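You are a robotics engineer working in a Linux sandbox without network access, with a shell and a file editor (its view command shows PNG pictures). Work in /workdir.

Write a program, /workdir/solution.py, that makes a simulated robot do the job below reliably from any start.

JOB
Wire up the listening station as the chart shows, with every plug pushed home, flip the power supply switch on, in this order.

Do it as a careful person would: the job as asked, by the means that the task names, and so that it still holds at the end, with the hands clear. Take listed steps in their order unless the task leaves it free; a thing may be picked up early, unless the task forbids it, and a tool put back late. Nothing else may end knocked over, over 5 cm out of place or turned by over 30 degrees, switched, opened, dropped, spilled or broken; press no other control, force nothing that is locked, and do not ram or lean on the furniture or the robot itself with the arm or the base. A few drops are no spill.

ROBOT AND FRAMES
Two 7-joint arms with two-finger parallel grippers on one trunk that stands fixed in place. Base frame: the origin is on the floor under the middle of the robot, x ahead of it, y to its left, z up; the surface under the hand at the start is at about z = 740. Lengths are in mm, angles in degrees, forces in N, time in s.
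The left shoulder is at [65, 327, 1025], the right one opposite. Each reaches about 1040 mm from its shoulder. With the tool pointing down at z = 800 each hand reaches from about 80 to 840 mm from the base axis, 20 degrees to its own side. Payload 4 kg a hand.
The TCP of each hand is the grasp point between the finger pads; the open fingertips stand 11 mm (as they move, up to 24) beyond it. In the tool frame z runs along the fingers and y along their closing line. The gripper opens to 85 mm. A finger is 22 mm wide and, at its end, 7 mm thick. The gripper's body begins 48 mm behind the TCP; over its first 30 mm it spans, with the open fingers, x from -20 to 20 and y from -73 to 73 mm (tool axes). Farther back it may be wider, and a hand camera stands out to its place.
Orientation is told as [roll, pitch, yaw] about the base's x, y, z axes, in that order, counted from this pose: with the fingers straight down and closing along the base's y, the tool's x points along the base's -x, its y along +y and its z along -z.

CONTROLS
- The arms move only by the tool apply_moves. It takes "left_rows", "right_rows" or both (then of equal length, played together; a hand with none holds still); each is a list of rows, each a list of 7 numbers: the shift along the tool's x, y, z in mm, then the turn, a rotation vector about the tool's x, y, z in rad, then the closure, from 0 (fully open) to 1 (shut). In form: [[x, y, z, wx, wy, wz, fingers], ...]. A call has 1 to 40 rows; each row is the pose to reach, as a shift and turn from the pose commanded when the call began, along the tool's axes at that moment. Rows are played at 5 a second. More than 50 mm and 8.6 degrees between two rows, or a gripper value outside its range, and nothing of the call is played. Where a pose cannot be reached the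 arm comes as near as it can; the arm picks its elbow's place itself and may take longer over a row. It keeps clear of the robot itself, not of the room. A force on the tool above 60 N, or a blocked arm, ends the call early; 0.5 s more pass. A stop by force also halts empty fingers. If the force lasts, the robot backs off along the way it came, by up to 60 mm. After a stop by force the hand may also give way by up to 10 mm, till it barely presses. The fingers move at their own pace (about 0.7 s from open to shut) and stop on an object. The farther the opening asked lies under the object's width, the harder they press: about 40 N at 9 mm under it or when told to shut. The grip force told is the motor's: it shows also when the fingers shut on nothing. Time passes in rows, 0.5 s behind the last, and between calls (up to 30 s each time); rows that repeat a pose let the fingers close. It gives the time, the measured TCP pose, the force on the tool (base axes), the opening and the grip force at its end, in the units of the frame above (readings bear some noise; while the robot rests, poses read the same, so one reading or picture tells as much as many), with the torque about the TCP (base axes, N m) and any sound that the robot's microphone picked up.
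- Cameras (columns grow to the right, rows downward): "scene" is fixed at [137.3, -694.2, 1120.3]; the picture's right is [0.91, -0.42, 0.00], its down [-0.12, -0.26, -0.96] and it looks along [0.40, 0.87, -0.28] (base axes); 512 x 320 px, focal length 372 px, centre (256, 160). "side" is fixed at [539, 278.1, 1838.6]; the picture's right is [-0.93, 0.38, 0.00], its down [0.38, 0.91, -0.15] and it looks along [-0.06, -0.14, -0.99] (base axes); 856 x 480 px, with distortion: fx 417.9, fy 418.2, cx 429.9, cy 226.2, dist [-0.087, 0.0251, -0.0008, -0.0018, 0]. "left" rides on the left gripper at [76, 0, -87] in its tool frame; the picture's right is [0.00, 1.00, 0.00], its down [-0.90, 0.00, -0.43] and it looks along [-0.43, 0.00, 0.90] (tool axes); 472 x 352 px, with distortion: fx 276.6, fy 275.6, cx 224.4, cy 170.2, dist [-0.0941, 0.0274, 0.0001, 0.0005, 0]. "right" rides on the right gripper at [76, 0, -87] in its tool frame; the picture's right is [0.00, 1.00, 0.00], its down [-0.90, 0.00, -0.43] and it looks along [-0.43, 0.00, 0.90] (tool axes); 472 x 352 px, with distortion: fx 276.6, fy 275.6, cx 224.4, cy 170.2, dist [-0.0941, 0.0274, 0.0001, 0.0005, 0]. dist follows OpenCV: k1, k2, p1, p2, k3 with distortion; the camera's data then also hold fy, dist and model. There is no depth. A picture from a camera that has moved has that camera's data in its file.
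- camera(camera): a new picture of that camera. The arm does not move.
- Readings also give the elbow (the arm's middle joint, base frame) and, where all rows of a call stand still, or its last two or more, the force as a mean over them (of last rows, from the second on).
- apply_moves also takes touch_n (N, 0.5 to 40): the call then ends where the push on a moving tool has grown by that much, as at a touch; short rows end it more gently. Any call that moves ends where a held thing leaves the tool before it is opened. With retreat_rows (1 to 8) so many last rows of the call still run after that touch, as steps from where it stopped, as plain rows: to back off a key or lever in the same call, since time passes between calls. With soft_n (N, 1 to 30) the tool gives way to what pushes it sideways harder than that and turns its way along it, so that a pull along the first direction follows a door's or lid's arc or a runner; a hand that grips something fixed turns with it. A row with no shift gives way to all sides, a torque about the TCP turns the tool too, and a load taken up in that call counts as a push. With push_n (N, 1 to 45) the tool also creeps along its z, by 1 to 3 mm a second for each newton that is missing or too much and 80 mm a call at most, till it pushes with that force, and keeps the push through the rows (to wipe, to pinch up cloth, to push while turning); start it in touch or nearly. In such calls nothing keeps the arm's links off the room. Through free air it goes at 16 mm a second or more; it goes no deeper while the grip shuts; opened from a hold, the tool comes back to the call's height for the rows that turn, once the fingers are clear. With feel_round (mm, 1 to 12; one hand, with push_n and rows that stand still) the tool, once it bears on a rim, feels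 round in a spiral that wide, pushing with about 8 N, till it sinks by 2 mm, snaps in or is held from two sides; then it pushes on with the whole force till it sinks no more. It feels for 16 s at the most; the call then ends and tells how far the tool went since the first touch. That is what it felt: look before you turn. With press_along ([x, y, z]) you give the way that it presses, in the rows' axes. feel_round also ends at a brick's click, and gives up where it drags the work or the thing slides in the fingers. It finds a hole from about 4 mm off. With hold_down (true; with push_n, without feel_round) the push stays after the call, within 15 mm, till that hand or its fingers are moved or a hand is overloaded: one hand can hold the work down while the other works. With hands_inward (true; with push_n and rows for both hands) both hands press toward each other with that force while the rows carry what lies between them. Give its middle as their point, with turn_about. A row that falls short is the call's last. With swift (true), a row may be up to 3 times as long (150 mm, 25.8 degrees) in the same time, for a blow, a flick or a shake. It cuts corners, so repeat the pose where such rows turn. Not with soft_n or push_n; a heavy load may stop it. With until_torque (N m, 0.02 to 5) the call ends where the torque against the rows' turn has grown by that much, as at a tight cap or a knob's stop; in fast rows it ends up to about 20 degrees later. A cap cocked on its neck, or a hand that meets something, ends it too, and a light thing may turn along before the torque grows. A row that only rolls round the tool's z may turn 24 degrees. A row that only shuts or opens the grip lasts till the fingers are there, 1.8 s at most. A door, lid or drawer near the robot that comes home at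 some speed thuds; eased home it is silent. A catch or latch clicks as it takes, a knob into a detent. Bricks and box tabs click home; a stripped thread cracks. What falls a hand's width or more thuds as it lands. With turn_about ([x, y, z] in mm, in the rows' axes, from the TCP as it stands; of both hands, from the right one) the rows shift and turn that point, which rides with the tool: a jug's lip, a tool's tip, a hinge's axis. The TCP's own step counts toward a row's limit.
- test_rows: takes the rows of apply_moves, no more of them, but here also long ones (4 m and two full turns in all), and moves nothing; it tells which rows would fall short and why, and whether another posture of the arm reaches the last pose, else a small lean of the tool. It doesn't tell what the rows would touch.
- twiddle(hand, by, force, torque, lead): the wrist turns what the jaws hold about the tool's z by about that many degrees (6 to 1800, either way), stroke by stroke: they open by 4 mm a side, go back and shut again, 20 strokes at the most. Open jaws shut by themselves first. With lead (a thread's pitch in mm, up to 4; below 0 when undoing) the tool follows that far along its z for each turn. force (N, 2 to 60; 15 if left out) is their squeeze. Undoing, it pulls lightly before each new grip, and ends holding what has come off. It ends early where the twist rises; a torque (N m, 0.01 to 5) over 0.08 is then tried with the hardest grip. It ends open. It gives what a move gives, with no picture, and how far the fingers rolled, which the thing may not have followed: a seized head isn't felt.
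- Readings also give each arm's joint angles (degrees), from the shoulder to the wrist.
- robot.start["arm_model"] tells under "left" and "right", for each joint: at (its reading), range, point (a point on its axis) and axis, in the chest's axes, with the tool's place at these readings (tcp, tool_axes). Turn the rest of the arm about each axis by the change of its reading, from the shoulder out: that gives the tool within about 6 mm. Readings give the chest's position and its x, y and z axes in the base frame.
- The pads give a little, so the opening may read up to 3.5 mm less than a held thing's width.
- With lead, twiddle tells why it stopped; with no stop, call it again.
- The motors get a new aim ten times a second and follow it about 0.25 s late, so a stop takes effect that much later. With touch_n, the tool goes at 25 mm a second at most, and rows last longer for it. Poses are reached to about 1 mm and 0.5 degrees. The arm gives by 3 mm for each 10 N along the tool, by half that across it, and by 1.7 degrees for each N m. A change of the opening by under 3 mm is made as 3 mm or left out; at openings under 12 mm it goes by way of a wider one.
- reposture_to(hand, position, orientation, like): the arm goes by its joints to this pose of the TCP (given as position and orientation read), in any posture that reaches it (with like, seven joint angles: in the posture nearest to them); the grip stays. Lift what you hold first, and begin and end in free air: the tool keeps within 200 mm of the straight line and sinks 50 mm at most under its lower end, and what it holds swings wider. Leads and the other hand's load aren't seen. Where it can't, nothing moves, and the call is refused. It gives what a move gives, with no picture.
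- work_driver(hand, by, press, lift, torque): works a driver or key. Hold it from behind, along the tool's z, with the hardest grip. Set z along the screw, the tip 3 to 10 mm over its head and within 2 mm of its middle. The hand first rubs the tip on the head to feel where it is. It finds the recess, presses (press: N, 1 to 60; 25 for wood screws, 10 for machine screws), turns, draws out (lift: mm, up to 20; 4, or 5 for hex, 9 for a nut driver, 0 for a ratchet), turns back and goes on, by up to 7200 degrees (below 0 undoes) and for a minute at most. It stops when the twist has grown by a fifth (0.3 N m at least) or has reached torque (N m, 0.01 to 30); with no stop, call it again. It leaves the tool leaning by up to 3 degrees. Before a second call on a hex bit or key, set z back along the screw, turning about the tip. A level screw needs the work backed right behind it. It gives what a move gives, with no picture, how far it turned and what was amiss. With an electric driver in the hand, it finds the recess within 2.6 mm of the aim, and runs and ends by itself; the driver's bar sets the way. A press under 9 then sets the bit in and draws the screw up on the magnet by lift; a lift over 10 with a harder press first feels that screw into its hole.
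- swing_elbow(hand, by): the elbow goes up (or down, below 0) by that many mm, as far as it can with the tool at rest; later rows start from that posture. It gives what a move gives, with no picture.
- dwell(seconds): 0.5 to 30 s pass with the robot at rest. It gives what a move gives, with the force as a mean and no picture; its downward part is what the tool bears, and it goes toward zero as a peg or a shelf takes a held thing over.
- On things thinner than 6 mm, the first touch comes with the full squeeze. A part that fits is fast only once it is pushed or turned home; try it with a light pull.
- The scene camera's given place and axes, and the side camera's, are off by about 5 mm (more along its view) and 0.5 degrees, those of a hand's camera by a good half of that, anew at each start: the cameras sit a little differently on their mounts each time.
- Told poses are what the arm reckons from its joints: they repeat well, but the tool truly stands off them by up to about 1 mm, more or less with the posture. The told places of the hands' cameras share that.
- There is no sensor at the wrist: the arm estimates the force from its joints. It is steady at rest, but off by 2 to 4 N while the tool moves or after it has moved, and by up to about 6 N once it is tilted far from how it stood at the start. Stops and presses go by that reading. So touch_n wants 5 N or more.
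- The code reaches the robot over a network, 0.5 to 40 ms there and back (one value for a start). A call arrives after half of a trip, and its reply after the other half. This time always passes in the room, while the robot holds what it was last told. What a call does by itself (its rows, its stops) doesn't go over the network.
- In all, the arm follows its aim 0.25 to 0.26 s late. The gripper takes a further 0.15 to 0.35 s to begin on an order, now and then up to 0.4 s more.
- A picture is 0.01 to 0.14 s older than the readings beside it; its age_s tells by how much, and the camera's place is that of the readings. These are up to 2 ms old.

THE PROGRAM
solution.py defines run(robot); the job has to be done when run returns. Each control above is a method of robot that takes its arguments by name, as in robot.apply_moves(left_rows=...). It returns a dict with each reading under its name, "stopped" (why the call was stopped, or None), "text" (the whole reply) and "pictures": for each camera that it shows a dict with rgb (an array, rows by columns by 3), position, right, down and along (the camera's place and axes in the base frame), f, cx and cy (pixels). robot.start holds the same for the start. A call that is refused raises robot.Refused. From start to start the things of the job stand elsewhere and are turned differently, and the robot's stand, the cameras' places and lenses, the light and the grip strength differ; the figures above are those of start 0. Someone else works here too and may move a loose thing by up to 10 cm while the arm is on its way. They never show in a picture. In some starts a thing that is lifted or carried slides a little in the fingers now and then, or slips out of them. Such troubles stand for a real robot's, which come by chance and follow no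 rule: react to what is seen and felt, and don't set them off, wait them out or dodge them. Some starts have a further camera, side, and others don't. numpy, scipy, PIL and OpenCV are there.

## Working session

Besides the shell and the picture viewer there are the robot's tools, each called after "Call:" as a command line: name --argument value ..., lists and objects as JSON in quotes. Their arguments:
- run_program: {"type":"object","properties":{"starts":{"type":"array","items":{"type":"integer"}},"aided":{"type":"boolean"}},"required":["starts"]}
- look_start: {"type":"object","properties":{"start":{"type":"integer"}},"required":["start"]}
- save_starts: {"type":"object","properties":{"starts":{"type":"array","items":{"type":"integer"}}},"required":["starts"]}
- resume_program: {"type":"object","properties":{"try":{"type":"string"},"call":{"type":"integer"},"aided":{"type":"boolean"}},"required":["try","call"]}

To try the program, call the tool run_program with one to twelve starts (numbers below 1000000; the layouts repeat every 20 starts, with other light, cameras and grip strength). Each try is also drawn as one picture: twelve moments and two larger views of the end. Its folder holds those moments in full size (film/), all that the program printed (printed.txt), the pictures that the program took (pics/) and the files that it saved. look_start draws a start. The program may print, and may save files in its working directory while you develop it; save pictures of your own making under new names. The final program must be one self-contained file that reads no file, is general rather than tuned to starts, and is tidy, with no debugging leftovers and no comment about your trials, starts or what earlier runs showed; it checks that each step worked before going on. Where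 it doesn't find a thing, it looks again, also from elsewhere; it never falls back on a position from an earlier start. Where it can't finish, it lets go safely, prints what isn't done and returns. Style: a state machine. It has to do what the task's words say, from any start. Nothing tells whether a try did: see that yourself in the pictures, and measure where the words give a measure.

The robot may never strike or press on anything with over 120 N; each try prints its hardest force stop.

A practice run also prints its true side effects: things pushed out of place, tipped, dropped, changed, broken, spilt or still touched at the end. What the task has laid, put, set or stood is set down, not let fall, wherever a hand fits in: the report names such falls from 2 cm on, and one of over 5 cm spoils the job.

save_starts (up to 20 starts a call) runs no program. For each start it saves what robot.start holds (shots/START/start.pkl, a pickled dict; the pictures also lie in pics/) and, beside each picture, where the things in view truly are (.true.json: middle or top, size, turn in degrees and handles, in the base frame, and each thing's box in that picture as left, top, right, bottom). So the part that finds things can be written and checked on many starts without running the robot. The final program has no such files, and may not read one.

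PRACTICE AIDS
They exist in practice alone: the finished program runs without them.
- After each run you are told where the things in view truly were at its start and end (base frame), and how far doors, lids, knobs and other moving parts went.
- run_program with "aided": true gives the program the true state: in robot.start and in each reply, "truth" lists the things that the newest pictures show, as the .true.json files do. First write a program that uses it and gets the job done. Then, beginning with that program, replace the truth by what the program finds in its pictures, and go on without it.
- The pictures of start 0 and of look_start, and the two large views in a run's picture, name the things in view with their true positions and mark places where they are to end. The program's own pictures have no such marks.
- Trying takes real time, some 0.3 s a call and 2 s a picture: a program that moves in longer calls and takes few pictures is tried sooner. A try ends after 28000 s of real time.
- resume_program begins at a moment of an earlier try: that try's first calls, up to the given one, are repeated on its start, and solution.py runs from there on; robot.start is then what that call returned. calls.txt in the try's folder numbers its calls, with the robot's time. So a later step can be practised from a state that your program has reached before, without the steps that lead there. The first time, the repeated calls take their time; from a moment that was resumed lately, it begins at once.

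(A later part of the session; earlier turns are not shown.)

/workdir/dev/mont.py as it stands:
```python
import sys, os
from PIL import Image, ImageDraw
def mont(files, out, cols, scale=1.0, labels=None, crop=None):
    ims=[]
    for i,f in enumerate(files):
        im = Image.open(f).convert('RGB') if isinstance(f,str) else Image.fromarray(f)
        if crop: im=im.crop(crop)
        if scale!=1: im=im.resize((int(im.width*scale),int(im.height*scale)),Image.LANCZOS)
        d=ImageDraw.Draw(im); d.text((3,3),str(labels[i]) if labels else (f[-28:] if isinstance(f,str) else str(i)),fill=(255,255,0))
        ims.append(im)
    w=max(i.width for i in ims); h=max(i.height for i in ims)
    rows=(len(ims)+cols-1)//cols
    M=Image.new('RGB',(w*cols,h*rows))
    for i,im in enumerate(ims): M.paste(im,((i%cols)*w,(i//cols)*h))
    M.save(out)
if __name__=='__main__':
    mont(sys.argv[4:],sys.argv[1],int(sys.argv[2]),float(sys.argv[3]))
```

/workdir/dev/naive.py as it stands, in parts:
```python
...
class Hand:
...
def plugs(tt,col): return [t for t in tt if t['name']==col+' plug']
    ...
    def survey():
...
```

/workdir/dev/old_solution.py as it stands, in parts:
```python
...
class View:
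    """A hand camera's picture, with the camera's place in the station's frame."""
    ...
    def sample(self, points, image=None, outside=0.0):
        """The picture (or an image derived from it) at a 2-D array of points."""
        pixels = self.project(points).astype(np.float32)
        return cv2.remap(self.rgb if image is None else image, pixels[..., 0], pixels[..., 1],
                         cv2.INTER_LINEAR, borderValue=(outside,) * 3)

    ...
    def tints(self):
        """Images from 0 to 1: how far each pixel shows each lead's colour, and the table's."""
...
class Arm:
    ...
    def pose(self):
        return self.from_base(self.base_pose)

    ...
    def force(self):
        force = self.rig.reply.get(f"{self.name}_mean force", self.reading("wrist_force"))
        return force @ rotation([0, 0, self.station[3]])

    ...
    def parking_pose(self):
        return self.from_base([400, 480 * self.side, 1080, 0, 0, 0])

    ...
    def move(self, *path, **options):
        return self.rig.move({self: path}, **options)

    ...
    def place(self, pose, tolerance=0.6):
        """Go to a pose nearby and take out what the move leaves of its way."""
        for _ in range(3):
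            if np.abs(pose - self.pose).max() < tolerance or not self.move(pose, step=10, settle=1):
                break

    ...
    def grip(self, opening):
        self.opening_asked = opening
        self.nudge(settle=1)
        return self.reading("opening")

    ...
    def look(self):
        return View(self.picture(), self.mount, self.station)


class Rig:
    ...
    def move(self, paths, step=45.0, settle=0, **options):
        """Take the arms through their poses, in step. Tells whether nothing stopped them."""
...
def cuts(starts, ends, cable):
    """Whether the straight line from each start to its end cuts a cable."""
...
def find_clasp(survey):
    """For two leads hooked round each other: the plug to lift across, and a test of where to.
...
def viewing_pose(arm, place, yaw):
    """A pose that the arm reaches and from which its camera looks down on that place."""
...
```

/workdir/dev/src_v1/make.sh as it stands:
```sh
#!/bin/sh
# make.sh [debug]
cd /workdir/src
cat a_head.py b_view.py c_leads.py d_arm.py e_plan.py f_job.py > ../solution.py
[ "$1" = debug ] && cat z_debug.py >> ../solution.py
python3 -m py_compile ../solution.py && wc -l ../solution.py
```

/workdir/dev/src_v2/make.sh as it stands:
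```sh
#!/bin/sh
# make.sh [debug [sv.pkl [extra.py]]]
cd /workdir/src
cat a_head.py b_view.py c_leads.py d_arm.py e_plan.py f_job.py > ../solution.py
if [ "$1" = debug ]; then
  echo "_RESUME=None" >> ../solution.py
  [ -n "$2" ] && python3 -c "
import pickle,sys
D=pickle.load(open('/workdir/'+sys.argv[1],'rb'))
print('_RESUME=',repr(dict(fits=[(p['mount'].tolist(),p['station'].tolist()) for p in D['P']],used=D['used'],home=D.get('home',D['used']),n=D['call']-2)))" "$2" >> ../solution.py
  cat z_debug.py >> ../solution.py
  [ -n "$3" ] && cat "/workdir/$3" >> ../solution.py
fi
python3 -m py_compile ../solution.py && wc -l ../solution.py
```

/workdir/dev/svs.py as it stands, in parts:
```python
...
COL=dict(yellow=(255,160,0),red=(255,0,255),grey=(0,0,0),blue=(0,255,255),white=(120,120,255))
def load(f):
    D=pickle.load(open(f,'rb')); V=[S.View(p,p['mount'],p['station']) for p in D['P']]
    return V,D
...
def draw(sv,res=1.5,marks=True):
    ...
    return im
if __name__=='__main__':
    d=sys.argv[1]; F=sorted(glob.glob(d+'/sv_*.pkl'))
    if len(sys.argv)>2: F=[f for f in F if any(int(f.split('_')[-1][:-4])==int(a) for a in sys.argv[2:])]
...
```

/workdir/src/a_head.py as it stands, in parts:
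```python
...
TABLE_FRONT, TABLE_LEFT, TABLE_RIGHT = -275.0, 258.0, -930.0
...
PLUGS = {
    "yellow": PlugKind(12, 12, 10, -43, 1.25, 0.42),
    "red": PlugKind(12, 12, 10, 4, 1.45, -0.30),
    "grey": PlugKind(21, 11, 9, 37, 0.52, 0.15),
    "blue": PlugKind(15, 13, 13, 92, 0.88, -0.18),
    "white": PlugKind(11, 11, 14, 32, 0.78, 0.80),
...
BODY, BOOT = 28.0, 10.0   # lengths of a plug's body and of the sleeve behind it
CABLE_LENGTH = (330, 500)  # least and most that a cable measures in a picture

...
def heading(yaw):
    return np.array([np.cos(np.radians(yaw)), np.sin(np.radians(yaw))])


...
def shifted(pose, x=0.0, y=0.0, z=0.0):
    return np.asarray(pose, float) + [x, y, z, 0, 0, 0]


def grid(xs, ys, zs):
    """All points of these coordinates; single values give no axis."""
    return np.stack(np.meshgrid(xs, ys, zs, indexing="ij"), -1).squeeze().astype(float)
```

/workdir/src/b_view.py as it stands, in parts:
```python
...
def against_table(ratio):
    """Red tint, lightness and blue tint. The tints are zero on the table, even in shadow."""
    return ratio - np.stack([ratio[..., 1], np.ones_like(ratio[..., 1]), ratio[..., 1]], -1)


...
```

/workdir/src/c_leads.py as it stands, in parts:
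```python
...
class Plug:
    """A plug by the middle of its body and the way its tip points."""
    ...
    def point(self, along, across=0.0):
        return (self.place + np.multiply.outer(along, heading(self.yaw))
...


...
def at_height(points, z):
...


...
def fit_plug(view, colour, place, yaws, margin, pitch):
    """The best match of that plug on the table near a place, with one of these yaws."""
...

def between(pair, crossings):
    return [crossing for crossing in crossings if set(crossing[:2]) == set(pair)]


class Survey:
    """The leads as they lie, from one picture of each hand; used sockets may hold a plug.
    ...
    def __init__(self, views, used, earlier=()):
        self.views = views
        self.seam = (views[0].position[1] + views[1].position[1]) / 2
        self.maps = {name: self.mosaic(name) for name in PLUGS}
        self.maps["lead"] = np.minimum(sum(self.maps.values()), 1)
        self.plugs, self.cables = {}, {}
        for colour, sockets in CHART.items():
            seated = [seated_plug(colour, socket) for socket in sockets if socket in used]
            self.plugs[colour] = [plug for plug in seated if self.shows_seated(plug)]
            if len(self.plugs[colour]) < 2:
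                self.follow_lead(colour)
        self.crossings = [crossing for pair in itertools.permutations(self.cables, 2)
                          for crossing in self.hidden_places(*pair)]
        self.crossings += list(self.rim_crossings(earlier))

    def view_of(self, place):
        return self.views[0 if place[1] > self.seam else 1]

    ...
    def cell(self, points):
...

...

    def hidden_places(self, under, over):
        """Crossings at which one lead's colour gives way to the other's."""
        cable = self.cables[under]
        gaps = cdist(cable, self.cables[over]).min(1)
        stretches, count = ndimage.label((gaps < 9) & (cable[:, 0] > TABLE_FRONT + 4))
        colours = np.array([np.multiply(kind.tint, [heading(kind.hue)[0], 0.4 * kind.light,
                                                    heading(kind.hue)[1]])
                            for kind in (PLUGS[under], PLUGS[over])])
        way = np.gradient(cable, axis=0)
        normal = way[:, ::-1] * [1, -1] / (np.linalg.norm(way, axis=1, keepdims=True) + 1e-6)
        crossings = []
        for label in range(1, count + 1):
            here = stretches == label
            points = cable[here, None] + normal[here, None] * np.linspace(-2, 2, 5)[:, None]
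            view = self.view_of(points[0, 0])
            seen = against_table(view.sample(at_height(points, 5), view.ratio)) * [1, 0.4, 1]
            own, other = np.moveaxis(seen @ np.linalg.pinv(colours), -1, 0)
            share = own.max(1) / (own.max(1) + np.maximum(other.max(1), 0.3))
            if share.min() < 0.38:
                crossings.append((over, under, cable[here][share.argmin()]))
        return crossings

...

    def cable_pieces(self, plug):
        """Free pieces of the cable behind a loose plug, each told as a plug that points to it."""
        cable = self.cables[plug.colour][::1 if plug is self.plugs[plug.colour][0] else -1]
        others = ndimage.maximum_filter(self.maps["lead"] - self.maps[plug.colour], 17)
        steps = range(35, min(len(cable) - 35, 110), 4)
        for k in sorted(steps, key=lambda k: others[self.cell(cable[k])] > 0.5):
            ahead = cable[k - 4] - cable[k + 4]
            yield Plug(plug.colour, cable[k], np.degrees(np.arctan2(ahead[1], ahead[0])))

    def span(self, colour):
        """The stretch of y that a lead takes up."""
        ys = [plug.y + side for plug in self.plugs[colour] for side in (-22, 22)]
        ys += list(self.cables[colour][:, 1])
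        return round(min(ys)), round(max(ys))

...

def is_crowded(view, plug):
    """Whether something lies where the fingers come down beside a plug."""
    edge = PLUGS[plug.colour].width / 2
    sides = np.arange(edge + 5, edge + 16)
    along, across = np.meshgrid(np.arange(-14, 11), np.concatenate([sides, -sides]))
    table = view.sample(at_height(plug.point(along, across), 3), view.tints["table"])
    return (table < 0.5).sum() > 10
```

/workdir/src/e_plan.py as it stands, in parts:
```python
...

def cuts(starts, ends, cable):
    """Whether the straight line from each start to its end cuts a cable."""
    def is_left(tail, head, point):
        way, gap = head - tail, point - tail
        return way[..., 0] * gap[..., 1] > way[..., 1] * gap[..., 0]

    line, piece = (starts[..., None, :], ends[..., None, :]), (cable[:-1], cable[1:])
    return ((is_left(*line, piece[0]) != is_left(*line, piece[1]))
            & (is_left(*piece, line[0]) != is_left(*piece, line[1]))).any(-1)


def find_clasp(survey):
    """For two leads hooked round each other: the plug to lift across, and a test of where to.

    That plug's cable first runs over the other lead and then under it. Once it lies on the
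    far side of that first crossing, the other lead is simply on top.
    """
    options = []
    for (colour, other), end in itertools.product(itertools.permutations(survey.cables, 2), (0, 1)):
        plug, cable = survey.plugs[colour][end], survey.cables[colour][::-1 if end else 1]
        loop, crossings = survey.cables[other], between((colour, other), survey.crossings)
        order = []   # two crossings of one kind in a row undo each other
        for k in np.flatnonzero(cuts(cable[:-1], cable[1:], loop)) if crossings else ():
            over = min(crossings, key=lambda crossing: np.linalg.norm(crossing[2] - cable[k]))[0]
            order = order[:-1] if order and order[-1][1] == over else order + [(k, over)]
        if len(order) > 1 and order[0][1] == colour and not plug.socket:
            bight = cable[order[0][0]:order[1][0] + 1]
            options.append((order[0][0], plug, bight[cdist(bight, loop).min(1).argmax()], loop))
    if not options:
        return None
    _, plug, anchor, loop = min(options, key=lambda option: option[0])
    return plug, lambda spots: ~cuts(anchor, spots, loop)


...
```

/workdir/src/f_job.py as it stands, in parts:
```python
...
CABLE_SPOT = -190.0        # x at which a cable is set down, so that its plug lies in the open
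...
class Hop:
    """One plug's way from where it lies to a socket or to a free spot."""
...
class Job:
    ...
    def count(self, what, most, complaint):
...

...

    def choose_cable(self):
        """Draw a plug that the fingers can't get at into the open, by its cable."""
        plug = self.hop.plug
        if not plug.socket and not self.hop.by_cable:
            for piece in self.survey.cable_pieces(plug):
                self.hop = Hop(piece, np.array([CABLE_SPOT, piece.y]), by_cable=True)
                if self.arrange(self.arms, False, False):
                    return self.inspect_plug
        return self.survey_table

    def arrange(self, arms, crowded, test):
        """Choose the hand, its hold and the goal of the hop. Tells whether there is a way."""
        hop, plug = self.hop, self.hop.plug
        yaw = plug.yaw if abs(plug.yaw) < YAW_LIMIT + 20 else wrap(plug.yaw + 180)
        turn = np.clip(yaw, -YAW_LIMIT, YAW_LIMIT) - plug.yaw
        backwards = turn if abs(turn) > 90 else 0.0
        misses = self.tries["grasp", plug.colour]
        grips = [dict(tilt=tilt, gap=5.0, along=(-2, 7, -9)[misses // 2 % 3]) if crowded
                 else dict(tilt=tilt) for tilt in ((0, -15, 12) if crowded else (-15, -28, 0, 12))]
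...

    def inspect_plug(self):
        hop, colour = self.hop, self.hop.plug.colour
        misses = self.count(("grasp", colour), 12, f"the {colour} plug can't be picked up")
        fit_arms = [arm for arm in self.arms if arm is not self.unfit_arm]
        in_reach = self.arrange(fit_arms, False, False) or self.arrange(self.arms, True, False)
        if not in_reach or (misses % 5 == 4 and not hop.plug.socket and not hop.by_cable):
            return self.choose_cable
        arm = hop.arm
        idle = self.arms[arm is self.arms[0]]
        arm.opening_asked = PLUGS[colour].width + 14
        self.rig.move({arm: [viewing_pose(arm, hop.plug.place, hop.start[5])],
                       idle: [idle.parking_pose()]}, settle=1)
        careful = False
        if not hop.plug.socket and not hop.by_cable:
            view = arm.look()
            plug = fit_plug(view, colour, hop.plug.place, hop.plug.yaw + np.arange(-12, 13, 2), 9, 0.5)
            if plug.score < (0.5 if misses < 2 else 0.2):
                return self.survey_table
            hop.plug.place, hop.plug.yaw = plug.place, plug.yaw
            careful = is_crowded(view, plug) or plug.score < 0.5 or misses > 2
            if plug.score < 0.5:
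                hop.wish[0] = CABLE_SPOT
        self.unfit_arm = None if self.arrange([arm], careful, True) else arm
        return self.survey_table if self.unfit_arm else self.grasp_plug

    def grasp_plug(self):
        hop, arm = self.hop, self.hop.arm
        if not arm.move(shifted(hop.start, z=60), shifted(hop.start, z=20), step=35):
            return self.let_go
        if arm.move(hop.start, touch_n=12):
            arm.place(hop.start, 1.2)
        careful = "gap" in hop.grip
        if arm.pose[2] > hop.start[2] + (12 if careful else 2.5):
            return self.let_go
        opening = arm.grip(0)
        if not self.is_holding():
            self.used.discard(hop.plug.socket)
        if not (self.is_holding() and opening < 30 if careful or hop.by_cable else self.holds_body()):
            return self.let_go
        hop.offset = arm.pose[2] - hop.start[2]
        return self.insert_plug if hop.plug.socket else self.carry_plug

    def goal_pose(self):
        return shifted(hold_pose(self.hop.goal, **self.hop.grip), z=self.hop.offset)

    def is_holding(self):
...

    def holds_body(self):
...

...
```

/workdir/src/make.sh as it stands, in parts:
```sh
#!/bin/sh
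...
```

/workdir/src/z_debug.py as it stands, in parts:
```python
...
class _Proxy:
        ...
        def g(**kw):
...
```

```bash
cat /tmp/bash_jobs.1000/ec5956afea89/stdout /tmp/bash_jobs.1000/ec5956afea89/stderr | cut -c1-200
```

```text
1380 ../solution.py
2
520 time 1.5937722516230757
yellow [[379.0, 396.0, 398.0, 404.0, 405.0], [402.0, 403.0, 409.0, 410.0, 410.0]]
red [[343.0, 384.0, 397.0, 415.0, 450.0], [399.0, 401.0, 413.0, 418.0, 418.0]]
grey [[350.0, 373.0, 402.0, 404.0, 451.0], [410.0, 411.0, 421.0, 427.0, 427.0]]
blue [[366.0, 396.0, 403.0, 409.0, 462.0], [408.0, 409.0, 422.0, 427.0, 428.0]]
white [[348.0, 373.0, 398.0, 421.0, 458.0], [402.0, 403.0, 409.0, 415.0, 415.0]]
24
014_start27/sv_078.pkl [] (['rw'], [])
014_start27/sv_168.pkl [('yellow', 122)] 
014_start27/sv_191.pkl [('yellow', 92)] 
014_start27/sv_196.pkl [('yellow', 102)] 
014_start27/sv_201.pkl [('yellow', 95)] 
014_start35/sv_169.pkl [] (['rw', 'wr'], ['wr'])
017_start42/sv_114.pkl [] (['rw', 'wr'], ['rw'])
017_start42/sv_144.pkl [('white', 143)] (['rw', 'rw'], [])
017_start42/sv_159.pkl [('white', 142)] 
017_start42/sv_174.pkl [('white', 143)] 
017_start42/sv_198.pkl [('white', 144)] 
017_start42/sv_217.pkl [('white', 143)] 
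017_start42/sv_230.pkl [('white', 141)] 
017_start42/sv_243.pkl [('white', 142)] 
017_start42/sv_259.pkl [('white', 143)] 
017_start42/sv_272.pkl [('white', 142)] 
017_start42/sv_275.pkl [('white', 142)] 
017_start42/sv_288.pkl [('white', 143)] 
017_start42/sv_304.pkl [('white', 144)] 
017_start42/sv_319.pkl [('white', 143)] 
017_start42/sv_336.pkl [('white', 141)] 
017_start42/sv_339.pkl [('white', 141)] 
017_start42/sv_355.pkl [('white', 143)] 
017_start42/sv_368.pkl [('white', 143)] 
```

```bash
cd /workdir; cat > dev/t18.py <<'E'
from svs import *
ims=[];lab=[]
for a in sys.argv[1:]:
    d,n=a.split(':'); f=glob.glob(f'runs/{d}/sv_{int(n):03d}.pkl')[0]
    V,D=load(f); sv=S.Survey(V,D['used']); im=draw(sv,1.0)
    y=np.mean([x[2][1] for x in sv.crossings] or [sv.cables['white'][:,1].mean() if '42' in d else -100]); c=int(np.clip(280-y,190,990))
    ims.append(np.ascontiguousarray(im[:,c-190:c+190])); lab.append(a)
mont(ims,'dev/m.png',4,1,labels=lab)
E
python3 dev/t18.py 014_start27:78 014_start27:168 014_start27:191 014_start27:39 014_start35:169 017_start42:114 017_start42:144 017_start42:217
```

```text
(no output)
```

View /workdir/dev/m.png

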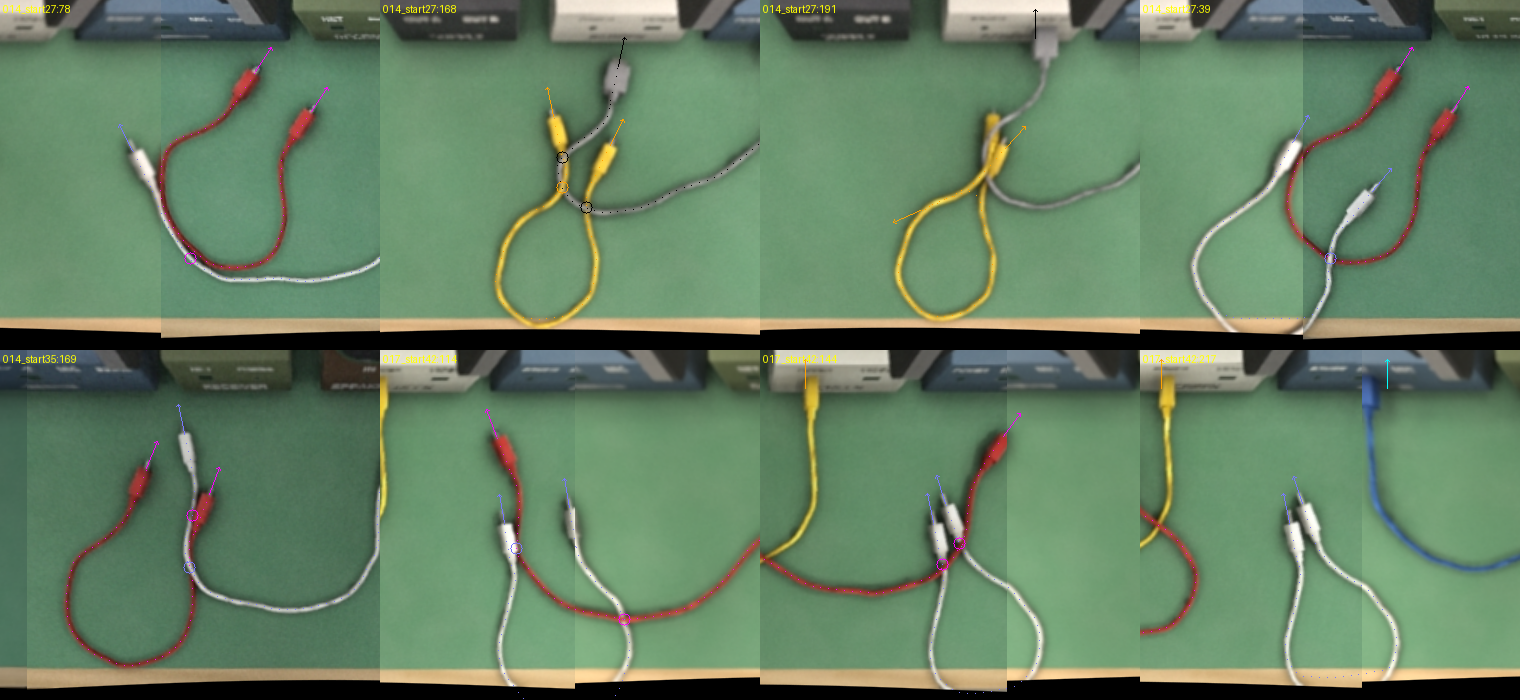

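```bash
cd /workdir; python3 - <<'E'
def sub(p,a,b,n=1):
    s=open(p).read(); assert s.count(a)>=1,(p,a); open(p,'w').write(s.replace(a,b))
p='src/c_leads.py'
sub(p,"ndimage.label((gaps < 9) & (cable","ndimage.label((gaps < 4) & (cable")
sub(p,"view.sample(at_height(points, 5), view.ratio)","view.sample(at_height(points, 3), view.ratio)")
s=open(p).read(); i=s.index('    def cable_pieces'); j=s.index('    def span(')
s=s[:i]+'''    def is_hemmed_in(self, plug):
        """Whether another plug lies where a finger would come down beside a loose one."""
        fingers = beside(plug, PLUGS[plug.colour].width).reshape(-1, 2)
        return any(cdist(fingers, other.point(np.arange(-18, 15, 4))).min()
                   < PLUGS[other.colour].width / 2 - 1
                   for other in itertools.chain(*self.plugs.values())
                   if other is not plug and not other.socket)

    def cable_pieces(self, plug):
        """Pieces of the cable behind a plug, told as plugs that point to it; free ones first."""
        cable = self.cables[plug.colour][::1 if plug is self.plugs[plug.colour][0] else -1]
        ahead = -np.gradient(ndimage.gaussian_filter1d(cable, 3, axis=0), axis=0)
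        yaws = np.degrees(np.arctan2(ahead[:, 1], ahead[:, 0]))
        pieces = [Plug(plug.colour, cable[k], yaws[k]) for k in range(40, 100, 4)
                  if cable[k, 0] > TABLE_FRONT + 10]
        return sorted(pieces,
                      key=lambda piece: self.maps["lead"][self.cell(beside(piece, 14))].max() > 0.4)

'''+s[j:]
i=s.index('def is_crowded')
s=s[:i]+'''def beside(plug, width):
    """Points at which the fingers come down on both sides of a thing that wide."""
    sides = width / 2 + np.arange(5, 16)
    return plug.point(*np.meshgrid(np.arange(-14, 11), np.concatenate([sides, -sides])))


def is_crowded(view, plug):
    """Whether something lies where the fingers come down beside a plug."""
    points = at_height(beside(plug, PLUGS[plug.colour].width), 3)
    return (view.sample(points, view.tints["table"]) < 0.5).sum() > 10


'''
open(p,'w').write(s)
sub('src/a_head.py','CABLE_LENGTH = (330, 500)','CABLE_LENGTH = (360, 480)')
p='src/f_job.py'
s=open(p).read(); i=s.index('    def choose_cable'); j=s.index('    def arrange')
s=s[:i]+'''    def choose_cable(self):
        """Draw a plug that the fingers can't get at into the open, by its cable."""
        plug = self.hop.plug
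        outward = 50 if plug is self.survey.plugs[plug.colour][0] else -50
        for piece in self.survey.cable_pieces(plug):
            self.hop = Hop(piece, np.array([CABLE_SPOT, piece.y + outward]), by_cable=True)
            if self.arrange(self.arms, False, False):
                return self.inspect_plug
        return self.survey_table

'''+s[j:]
i=s.index('    def inspect_plug'); j=s.index('    def goal_pose')
s=s[:i]+'''    def inspect_plug(self):
        hop, colour = self.hop, self.hop.plug.colour
        misses = self.count(("grasp", colour), 16, f"the {colour} plug can't be picked up")
        is_loose = not hop.plug.socket and not hop.by_cable
        fit_arms = [arm for arm in self.arms if arm is not self.unfit_arm]
        if not (self.arrange(fit_arms, False, False) or self.arrange(self.arms, True, False)):
            return self.choose_cable if is_loose else self.survey_table
        if is_loose and (misses % 4 == 2 or (misses == 0 and self.survey.is_hemmed_in(hop.plug))):
            return self.choose_cable
        arm = hop.arm
        idle = self.arms[arm is self.arms[0]]
        arm.opening_asked = 24 if hop.by_cable else PLUGS[colour].width + 14
        self.rig.move({arm: [viewing_pose(arm, hop.plug.place, hop.start[5])],
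                       idle: [idle.parking_pose()]}, settle=1)
        careful = False
        if is_loose:
            view = arm.look()
            plug = fit_plug(view, colour, hop.plug.place, hop.plug.yaw + np.arange(-12, 13, 2), 9, 0.5)
            if plug.score < (0.5 if misses == 0 else 0.35):
                return self.survey_table
            hop.plug.place, hop.plug.yaw = plug.place, plug.yaw
            careful = is_crowded(view, plug) or plug.score < 0.5 or misses > 2
        self.unfit_arm = None if self.arrange([arm], careful, True) else arm
        return self.survey_table if self.unfit_arm else self.grasp_plug

    def grasp_plug(self):
        hop, arm = self.hop, self.hop.arm
        if not arm.move(shifted(hop.start, z=60), shifted(hop.start, z=20), step=35):
            return self.let_go
        rest = arm.force[2]
        if arm.move(hop.start, touch_n=12) and arm.force[2] < rest + 5:
            arm.place(hop.start, 1.2)
        careful = "gap" in hop.grip
        if arm.pose[2] > hop.start[2] + (12 if careful else 2.5):
            return self.let_go
        opening = arm.grip(0)
        if not self.is_holding():
            self.used.discard(hop.plug.socket)
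            return self.let_go
        if not (hop.by_cable or self.holds_body() or (careful and 7 < opening < 22)):
            return self.let_go
        hop.offset = arm.pose[2] - hop.start[2]
        return self.insert_plug if hop.plug.socket else self.carry_plug

'''+s[j:]
open(p,'w').write(s)
E
src/make.sh; cat > dev/t19.py <<'E'
from svs import *
import old_solution as O
from multiprocessing import Pool
def one(f):
    D=pickle.load(open(f,'rb')); P=D['P']
    b=O.Survey([O.View(p,p['mount'],p['station']) for p in P],D['used'])
    from scipy.spatial.distance import cdist
    import itertools
    if not any(cdist(b.cables[x],b.cables[y]).min()<12 for x,y in itertools.combinations(b.cables,2)) and '42/sv_217' not in f: return None
    a=S.Survey([S.View(p,p['mount'],p['station']) for p in P],D['used'])
    ca,cb=[sorted(x[0][0]+x[1][0] for x in s.crossings) for s in (a,b)]
    geo=[(x[0]+y[0],int(S.cuts(a.cables[x][:-1],a.cables[x][1:],a.cables[y]).sum())) for x,y in itertools.combinations(a.cables,2)]
    geo=[g for g in geo if g[1]]
    hem=[p.colour for pl in a.plugs.values() for p in pl if not p.socket and a.is_hemmed_in(p)]
    return f[5:],ca,cb,geo,hem,bool(S.find_clasp(a))
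if __name__=='__main__':
    F=sorted(sum((glob.glob(g+'/sv_*.pkl') for g in sys.argv[1:]),[])); F=[f for f in F if int(f[-7:-4])<260]
    with Pool() as p: R=[r for r in p.map(one,F,4) if r]
    print(len(R))
    for r in R:
        if set(r[1])!=set(r[2]) or r[4] or r[5] or len(r[1])!=sum(g[1] for g in r[3]): print(*r)
E
OMP_NUM_THREADS=1 timeout 560 python3 dev/t19.py 'runs/014*' 'runs/016*' 'runs/017*'
```

```text
1394 ../solution.py
140
014_start21/sv_029.pkl ['gy', 'yg', 'yw'] ['gy', 'yg', 'yw'] [('yg', 2), ('yw', 2)] [] True
014_start21/sv_045.pkl ['gy', 'yw'] ['gy', 'yw'] [('yg', 1), ('yw', 2)] [] False
014_start21/sv_061.pkl ['gy', 'yw'] ['gy', 'yw'] [('yg', 1)] [] False
014_start21/sv_074.pkl ['yw'] ['yw'] [('yw', 2)] [] False
014_start26/sv_130.pkl ['wr', 'wr'] ['wr'] [('rw', 3)] [] False
014_start27/sv_026.pkl ['gy', 'wr', 'yg'] ['gy', 'wr', 'yg'] [('yg', 2), ('rw', 1)] [] True
014_start27/sv_039.pkl ['wr'] ['wr'] [('yg', 1), ('rw', 1)] [] False
014_start27/sv_052.pkl ['wr'] ['wr'] [('yg', 1), ('rw', 1)] [] False
014_start27/sv_065.pkl ['wr'] ['wr'] [('yg', 1), ('rw', 1)] [] False
014_start27/sv_078.pkl [] [] [('yg', 1)] [] False
014_start27/sv_091.pkl [] [] [('yg', 1)] [] False
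014_start27/sv_105.pkl [] [] [('yg', 1)] [] False
014_start27/sv_118.pkl [] [] [('yg', 1)] [] False
014_start27/sv_131.pkl ['gy', 'yg'] ['gy', 'yg'] [('yg', 2)] [] True
014_start27/sv_144.pkl ['gy', 'gy', 'yg'] ['gy', 'gy', 'yg'] [('yg', 3)] [] True
014_start27/sv_168.pkl ['gy', 'gy', 'yg'] ['gy', 'yg'] [('yg', 3)] [] True
016_start22/sv_121.pkl ['rw'] ['rw', 'wr'] [('rw', 1)] [] False
016_start22/sv_134.pkl ['rw', 'wr'] ['rw', 'wr'] [('rw', 2)] [] True
016_start28/sv_091.pkl ['rg', 'wy'] ['rg', 'wy'] [('yw', 1), ('rg', 1)] ['red'] False
016_start28/sv_143.pkl ['wy'] ['wy'] [('yw', 1)] ['white'] False
016_start29/sv_045.pkl ['wy', 'wy', 'yw'] ['wy', 'wy'] [('yw', 2)] [] True
016_start30/sv_029.pkl ['gy', 'yg'] ['gy', 'yg'] [('yg', 2)] [] True
016_start30/sv_045.pkl [] [] [('yg', 1)] [] False
016_start30/sv_061.pkl [] [] [('yg', 1)] [] False
016_start30/sv_077.pkl [] [] [('yg', 1)] [] False
016_start30/sv_090.pkl [] [] [('yg', 1)] [] False
016_start30/sv_103.pkl [] [] [('yg', 1)] [] False
017_start34/sv_086.pkl ['wr', 'wr', 'yg', 'yg'] ['wr', 'yg', 'yg'] [('yg', 1)] [] False
017_start34/sv_161.pkl ['yg'] ['yg'] [('yg', 2)] [] False
017_start37/sv_136.pkl ['rw', 'rw'] ['rw', 'rw', 'wr'] [('rw', 3)] [] False
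017_start42/sv_129.pkl ['rw'] ['rw', 'wr'] [('rw', 1)] [] False
017_start42/sv_144.pkl ['rw', 'rw'] [] [('rw', 2)] ['white', 'white'] False
017_start42/sv_217.pkl [] [] [] ['white', 'white'] False
017_start47/sv_026.pkl ['gy', 'wr', 'yg'] ['gy', 'wr', 'yg'] [('yg', 2), ('rw', 1)] [] True
017_start47/sv_041.pkl ['wr'] ['wr'] [('yg', 1), ('rw', 1)] [] False
017_start47/sv_056.pkl ['wb'] ['wb'] [('yg', 1), ('bw', 1)] [] False
017_start47/sv_071.pkl ['wb'] ['wb'] [('yg', 1), ('bw', 1)] [] False
017_start47/sv_086.pkl [] [] [('yg', 1)] [] False
017_start47/sv_101.pkl ['wb', 'wb'] ['wb', 'wb'] [('yg', 1), ('bw', 2)] [] False
017_start59/sv_124.pkl ['rw', 'rw'] ['rw', 'rw'] [('rw', 1)] [] False
```

```bash
cd /workdir; cat > dev/t18.py <<'E'
from svs import *
ims=[];lab=[]
for a in sys.argv[1:]:
    d,n=a.split(':'); f=glob.glob(f'runs/{d}/sv_{int(n):03d}.pkl')[0]
    V,D=load(f); sv=S.Survey(V,D['used']); res=.5
    y=np.mean([x[2][1] for x in sv.crossings][:2] or [-100]); print(a,[(o[0]+u[0],p.round().tolist()) for o,u,p in sv.crossings])
    G=S.grid(np.arange(-20,-300,-res),np.arange(y+100,y-100,-res),3)
    im=np.ascontiguousarray(np.where(G[...,1:2]>sv.seam,V[0].sample(G),V[1].sample(G)).clip(0,255).astype(np.uint8))
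    px=lambda p:(int((y+100-p[1])/res),int((-20-p[0])/res))
    for c,cab in sv.cables.items():
        for p in cab[::3]: cv2.circle(im,px(p),0,COL[c],1)
    for o,u,p in sv.crossings: cv2.circle(im,px(p),16,COL[o],1)
    ims.append(im); lab.append(a)
mont(ims,'dev/m.png',4,1,labels=lab)
E
python3 dev/t18.py 016_start29:45 016_start30:29 014_start21:29 014_start27:26
```

```text
016_start29:45 [('wy', [-207.0, -252.0]), ('wy', [-213.0, -337.0]), ('yw', [-209.0, -339.0])]
016_start30:29 [('gy', [-198.0, -86.0]), ('yg', [-257.0, -104.0])]
014_start21:29 [('gy', [-224.0, -85.0]), ('yg', [-130.0, -121.0]), ('yw', [-200.0, -205.0])]
014_start27:26 [('gy', [-212.0, -11.0]), ('wr', [-219.0, -359.0]), ('yg', [-253.0, -23.0])]
```

View /workdir/dev/m.png

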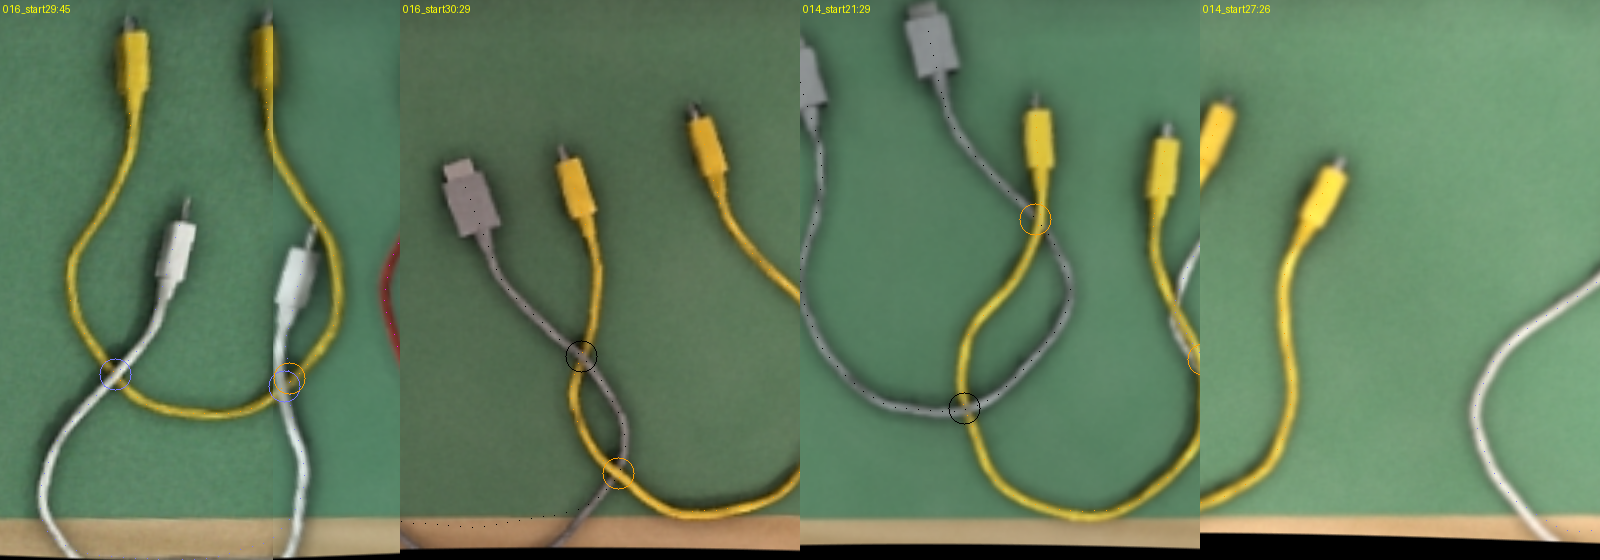

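```bash
cd /workdir; python3 - <<'E'
def sub(p,a,b,n=1):
    s=open(p).read(); assert s.count(a)>=1,(p,a); open(p,'w').write(s.replace(a,b))
p='src/e_plan.py'
s=open(p).read(); i=s.index('def cuts('); j=s.index('def find_clasp'); cuts=s[i:j]; s=s[:i]+s[j:]
a=s.index('        loop, crossings = survey'); b=s.index('        if len(order) > 1')
s=s[:a]+'''        loop, order = survey.cables[other], []
        for k, over in sorted((cdist(cable, [place]).argmin(), over)
                              for over, _, place in between((colour, other), survey.crossings)):
            undone = order and order[-1][1] == over   # two of a kind in a row hook nothing
            order = order[:-1] if undone else order + [(k, over)]
'''+s[b:]
open(p,'w').write(s)
p='src/c_leads.py'
sub(p,'def between(pair',cuts+'def between(pair')
s=open(p).read(); i=s.index('    def hidden_places'); j=s.index('    def is_hemmed_in')
s=s[:i]+'''    def find_crossings(self, pair, earlier):
        """Where two leads cross. On the table's rim colours tell little: they lie as before."""
        first, second = (self.cables[colour] for colour in pair)
        for place in first[:-1][cuts(first[:-1], first[1:], second)]:
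            if place[0] > TABLE_FRONT + 4:
                shows = [self.least_share(*order, place) for order in (pair, pair[::-1])]
                yield *(pair if shows[0] > shows[1] else pair[::-1]), place
            elif earlier:
                yield *min(earlier, key=lambda known: np.linalg.norm(known[2] - place))[:2], place

    def least_share(self, colour, other, place):
        """How much of a lead's colour is left, against the other's, as it passes a crossing."""
        cable = self.cables[colour]
        here = cdist(cable, [place])[:, 0] < 7
        way = np.gradient(cable, axis=0)[here]
        normal = way[:, ::-1] * [1, -1] / (np.linalg.norm(way, axis=1, keepdims=True) + 1e-6)
        points = cable[here, None] + normal[:, None] * np.linspace(-2, 2, 5)[:, None]
        colours = np.array([np.multiply(kind.tint, [heading(kind.hue)[0], 0.4 * kind.light,
                                                    heading(kind.hue)[1]])
                            for kind in (PLUGS[colour], PLUGS[other])])
        view = self.view_of(place)
        seen = against_table(view.sample(at_height(points, 3), view.ratio)) * [1, 0.4, 1]
        own, foreign = (seen @ np.linalg.pinv(colours)).max(1).T
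        return (own / (np.abs(own) + np.maximum(foreign, 0.3))).min()

'''+s[j:]
a=s.index('        self.crossings = [crossing'); b=s.index('    def view_of')
s=s[:a]+'''        self.crossings = [crossing for pair in itertools.combinations(self.cables, 2)
                          for crossing in self.find_crossings(pair, between(pair, earlier))]

'''+s[b:]
open(p,'w').write(s)
E
src/make.sh; sed -i "s/ or len(r\[1\])!=sum(g\[1\] for g in r\[3\])//; s/ or r\[4\] or r\[5\]/ or r[5]/" dev/t19.py; OMP_NUM_THREADS=1 timeout 570 python3 dev/t19.py 'runs/014*' 'runs/016*' 'runs/017*'
```

```text
1386 ../solution.py
140
014_start21/sv_029.pkl ['gy', 'yg', 'yw', 'yw'] ['gy', 'yg', 'yw'] [('yg', 2), ('yw', 2)] [] True
014_start21/sv_061.pkl ['gy'] ['gy', 'yw'] [('yg', 1)] [] False
014_start27/sv_026.pkl ['gy', 'wr', 'yg'] ['gy', 'wr', 'yg'] [('yg', 2), ('rw', 1)] [] True
014_start27/sv_131.pkl ['gy', 'yg'] ['gy', 'yg'] [('yg', 2)] [] True
014_start27/sv_144.pkl ['gy', 'gy', 'yg'] ['gy', 'gy', 'yg'] [('yg', 3)] [] True
014_start27/sv_168.pkl ['gy', 'gy', 'yg'] ['gy', 'yg'] [('yg', 3)] [] True
016_start22/sv_121.pkl ['rw'] ['rw', 'wr'] [('rw', 1)] [] False
016_start22/sv_134.pkl ['rw', 'wr'] ['rw', 'wr'] [('rw', 2)] [] True
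016_start30/sv_029.pkl ['gy', 'yg'] ['gy', 'yg'] [('yg', 2)] [] True
017_start31/sv_127.pkl [] ['rw'] [('rw', 1)] [] False
017_start34/sv_086.pkl ['yg'] ['wr', 'yg', 'yg'] [('yg', 1)] [] False
017_start37/sv_136.pkl ['rw', 'rw', 'rw'] ['rw', 'rw', 'wr'] [('rw', 3)] [] False
017_start42/sv_129.pkl ['rw'] ['rw', 'wr'] [('rw', 1)] [] False
017_start42/sv_144.pkl ['rw', 'rw'] [] [('rw', 2)] ['white', 'white'] False
017_start47/sv_026.pkl ['gy', 'wr', 'yg'] ['gy', 'wr', 'yg'] [('yg', 2), ('rw', 1)] [] True
```

```bash
cd /workdir; src/make.sh debug runs/017_start42/sv_217.pkl
```

```text
1464 ../solution.py
```

Call:
resume_program --try "017_start42" --call 215 --aided true

```text
start 42: the program ran to its end; ended at 542 s after 218 calls; force stops 0; side effects: none; picture: runs/018_start42/film.png
truly, at the start (base frame, mm): yellow lead middle [457.0, 134.0, 742.0]; yellow plug middle [572.0, 131.0, 746.0], turned -108.0 degrees; yellow plug middle [551.0, 66.0, 746.0], turned -108.0 degrees; red lead middle [401.0, -252.0, 742.0]; red plug middle [516.0, -256.0, 746.0], turned -109.0 degrees; red plug middle [494.0, -321.0, 746.0], turned -109.0 degrees; grey lead middle [481.0, 300.0, 742.0]; grey plug middle [591.0, 333.0, 745.0], turned -90.0 degrees; grey plug middle [590.0, 265.0, 745.0], turned -90.0 degrees; blue lead middle [466.0, -476.0, 743.0]; blue plug middle [534.0, -381.0, 746.0], turned -53.0 degrees; blue plug middle [575.0, -436.0, 746.0], turned -53.0 degrees; white lead middle [382.0, -83.0, 742.0]; white plug middle [484.0, -25.0, 745.0], turned -77.0 degrees; white plug middle [499.0, -91.0, 745.0], turned -77.0 degrees; power supply switch middle [672.0, 235.0, 804.0], turned to -12.0 degrees (shut -12.0, open 12.0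)
truly, at the end (base frame, mm): yellow lead middle [508.0, 187.0, 752.0]; yellow plug middle [616.0, 261.0, 770.0], turned -89.0 degrees; yellow plug middle [616.0, 106.0, 770.0], turned -90.0 degrees; red lead middle [517.0, 83.0, 754.0]; red plug middle [616.0, 209.0, 770.0], turned -90.0 degrees; red plug middle [615.0, -34.0, 770.0], turned -91.0 degrees; grey lead middle [505.0, -15.0, 754.0]; grey plug middle [615.0, 50.0, 770.0], turned -90.0 degrees; grey plug middle [615.0, -75.0, 770.0], turned -92.0 degrees; blue lead middle [508.0, -204.0, 752.0]; blue plug middle [617.0, -120.0, 770.0], turned -90.0 degrees; blue plug middle [617.0, -280.0, 770.0], turned -90.0 degrees; white lead middle [514.0, -315.0, 754.0]; white plug middle [618.0, -202.0, 770.0], turned -90.0 degrees; white plug middle [618.0, -430.0, 770.0], turned -90.0 degrees; power supply switch middle [674.0, 235.0, 804.0], turned to 12.0 degrees (shut -12.0, open 12.0)
truly, parts that move: power supply switch turns from -12 (shut) to 12 (open) degrees: -12 at the start, -12 to 12 on the way, 12 at the end
hops 11 clasps 0 switch 2 odd 4
277s sv218 h4  | None white [-129, -274, 21] -> [-100, -560, 0] r  choose_cable
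277s #218 choose_cable -> inspect_plug
286s #223    grasp -> carry_plug opening 2.0 dz 0.5 F [0, 0, 0]
289s #224    carry -> set_down opening 2.0 F [0, 0, 0]
Wired up and switched on.
```

```bash
cd /workdir; head -12 runs/018_start42/dbg.txt | cut -c1-170; src/make.sh debug
```

```text
277s sv218 h4  | None white [-129, -274, 21] -> [-100, -560, 0] r  choose_cable
 277s #218 choose_cable -> inspect_plug
282s sv218 h4  | None white~ [-180, -303, 50] -> [-172, -321, 0] r  
 286s #223    grasp -> carry_plug opening 2.0 dz 0.5 F [0, 0, 0]
 289s #224    carry -> set_down opening 2.0 F [0, 0, 0]
302s sv232 h4  | None white [-116, -337, -22] -> [-100, -560, 0] r {'tilt': 0, 'gap': 5.0, 'along': -2} 
324s sv247 h4  | None white [-146, -263, 59] -> computer sound r  
      push True dy -0.1 yz [-0.2, 0.2] yaw 0 tilt 90 [(0.4, -15, -2, 1, 'S'), (0.6, -22, -2, 2), (0.3, -3, -1, -3)]
349s sv267 h5  | None white [-100, -558, -27] -> speaker in r  
      push True dy 0.1 yz [0.1, 0.2] yaw 0 tilt 90 [(0.6, -13, 0, 2, 'S'), (1.0, -21, 0, 2), (0.6, -1, 0, -3)]
372s sv286 h6  | None red [-69, -88, 12] -> computer power l  
      push True dy -0.3 yz [0.4, 1.8] yaw 0 tilt 87 [(0.4, -26, 3, 3, 'S'), (0.7, -32, 5, 4), (0.2, -1, -1, 0)]
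1463 ../solution.py
```

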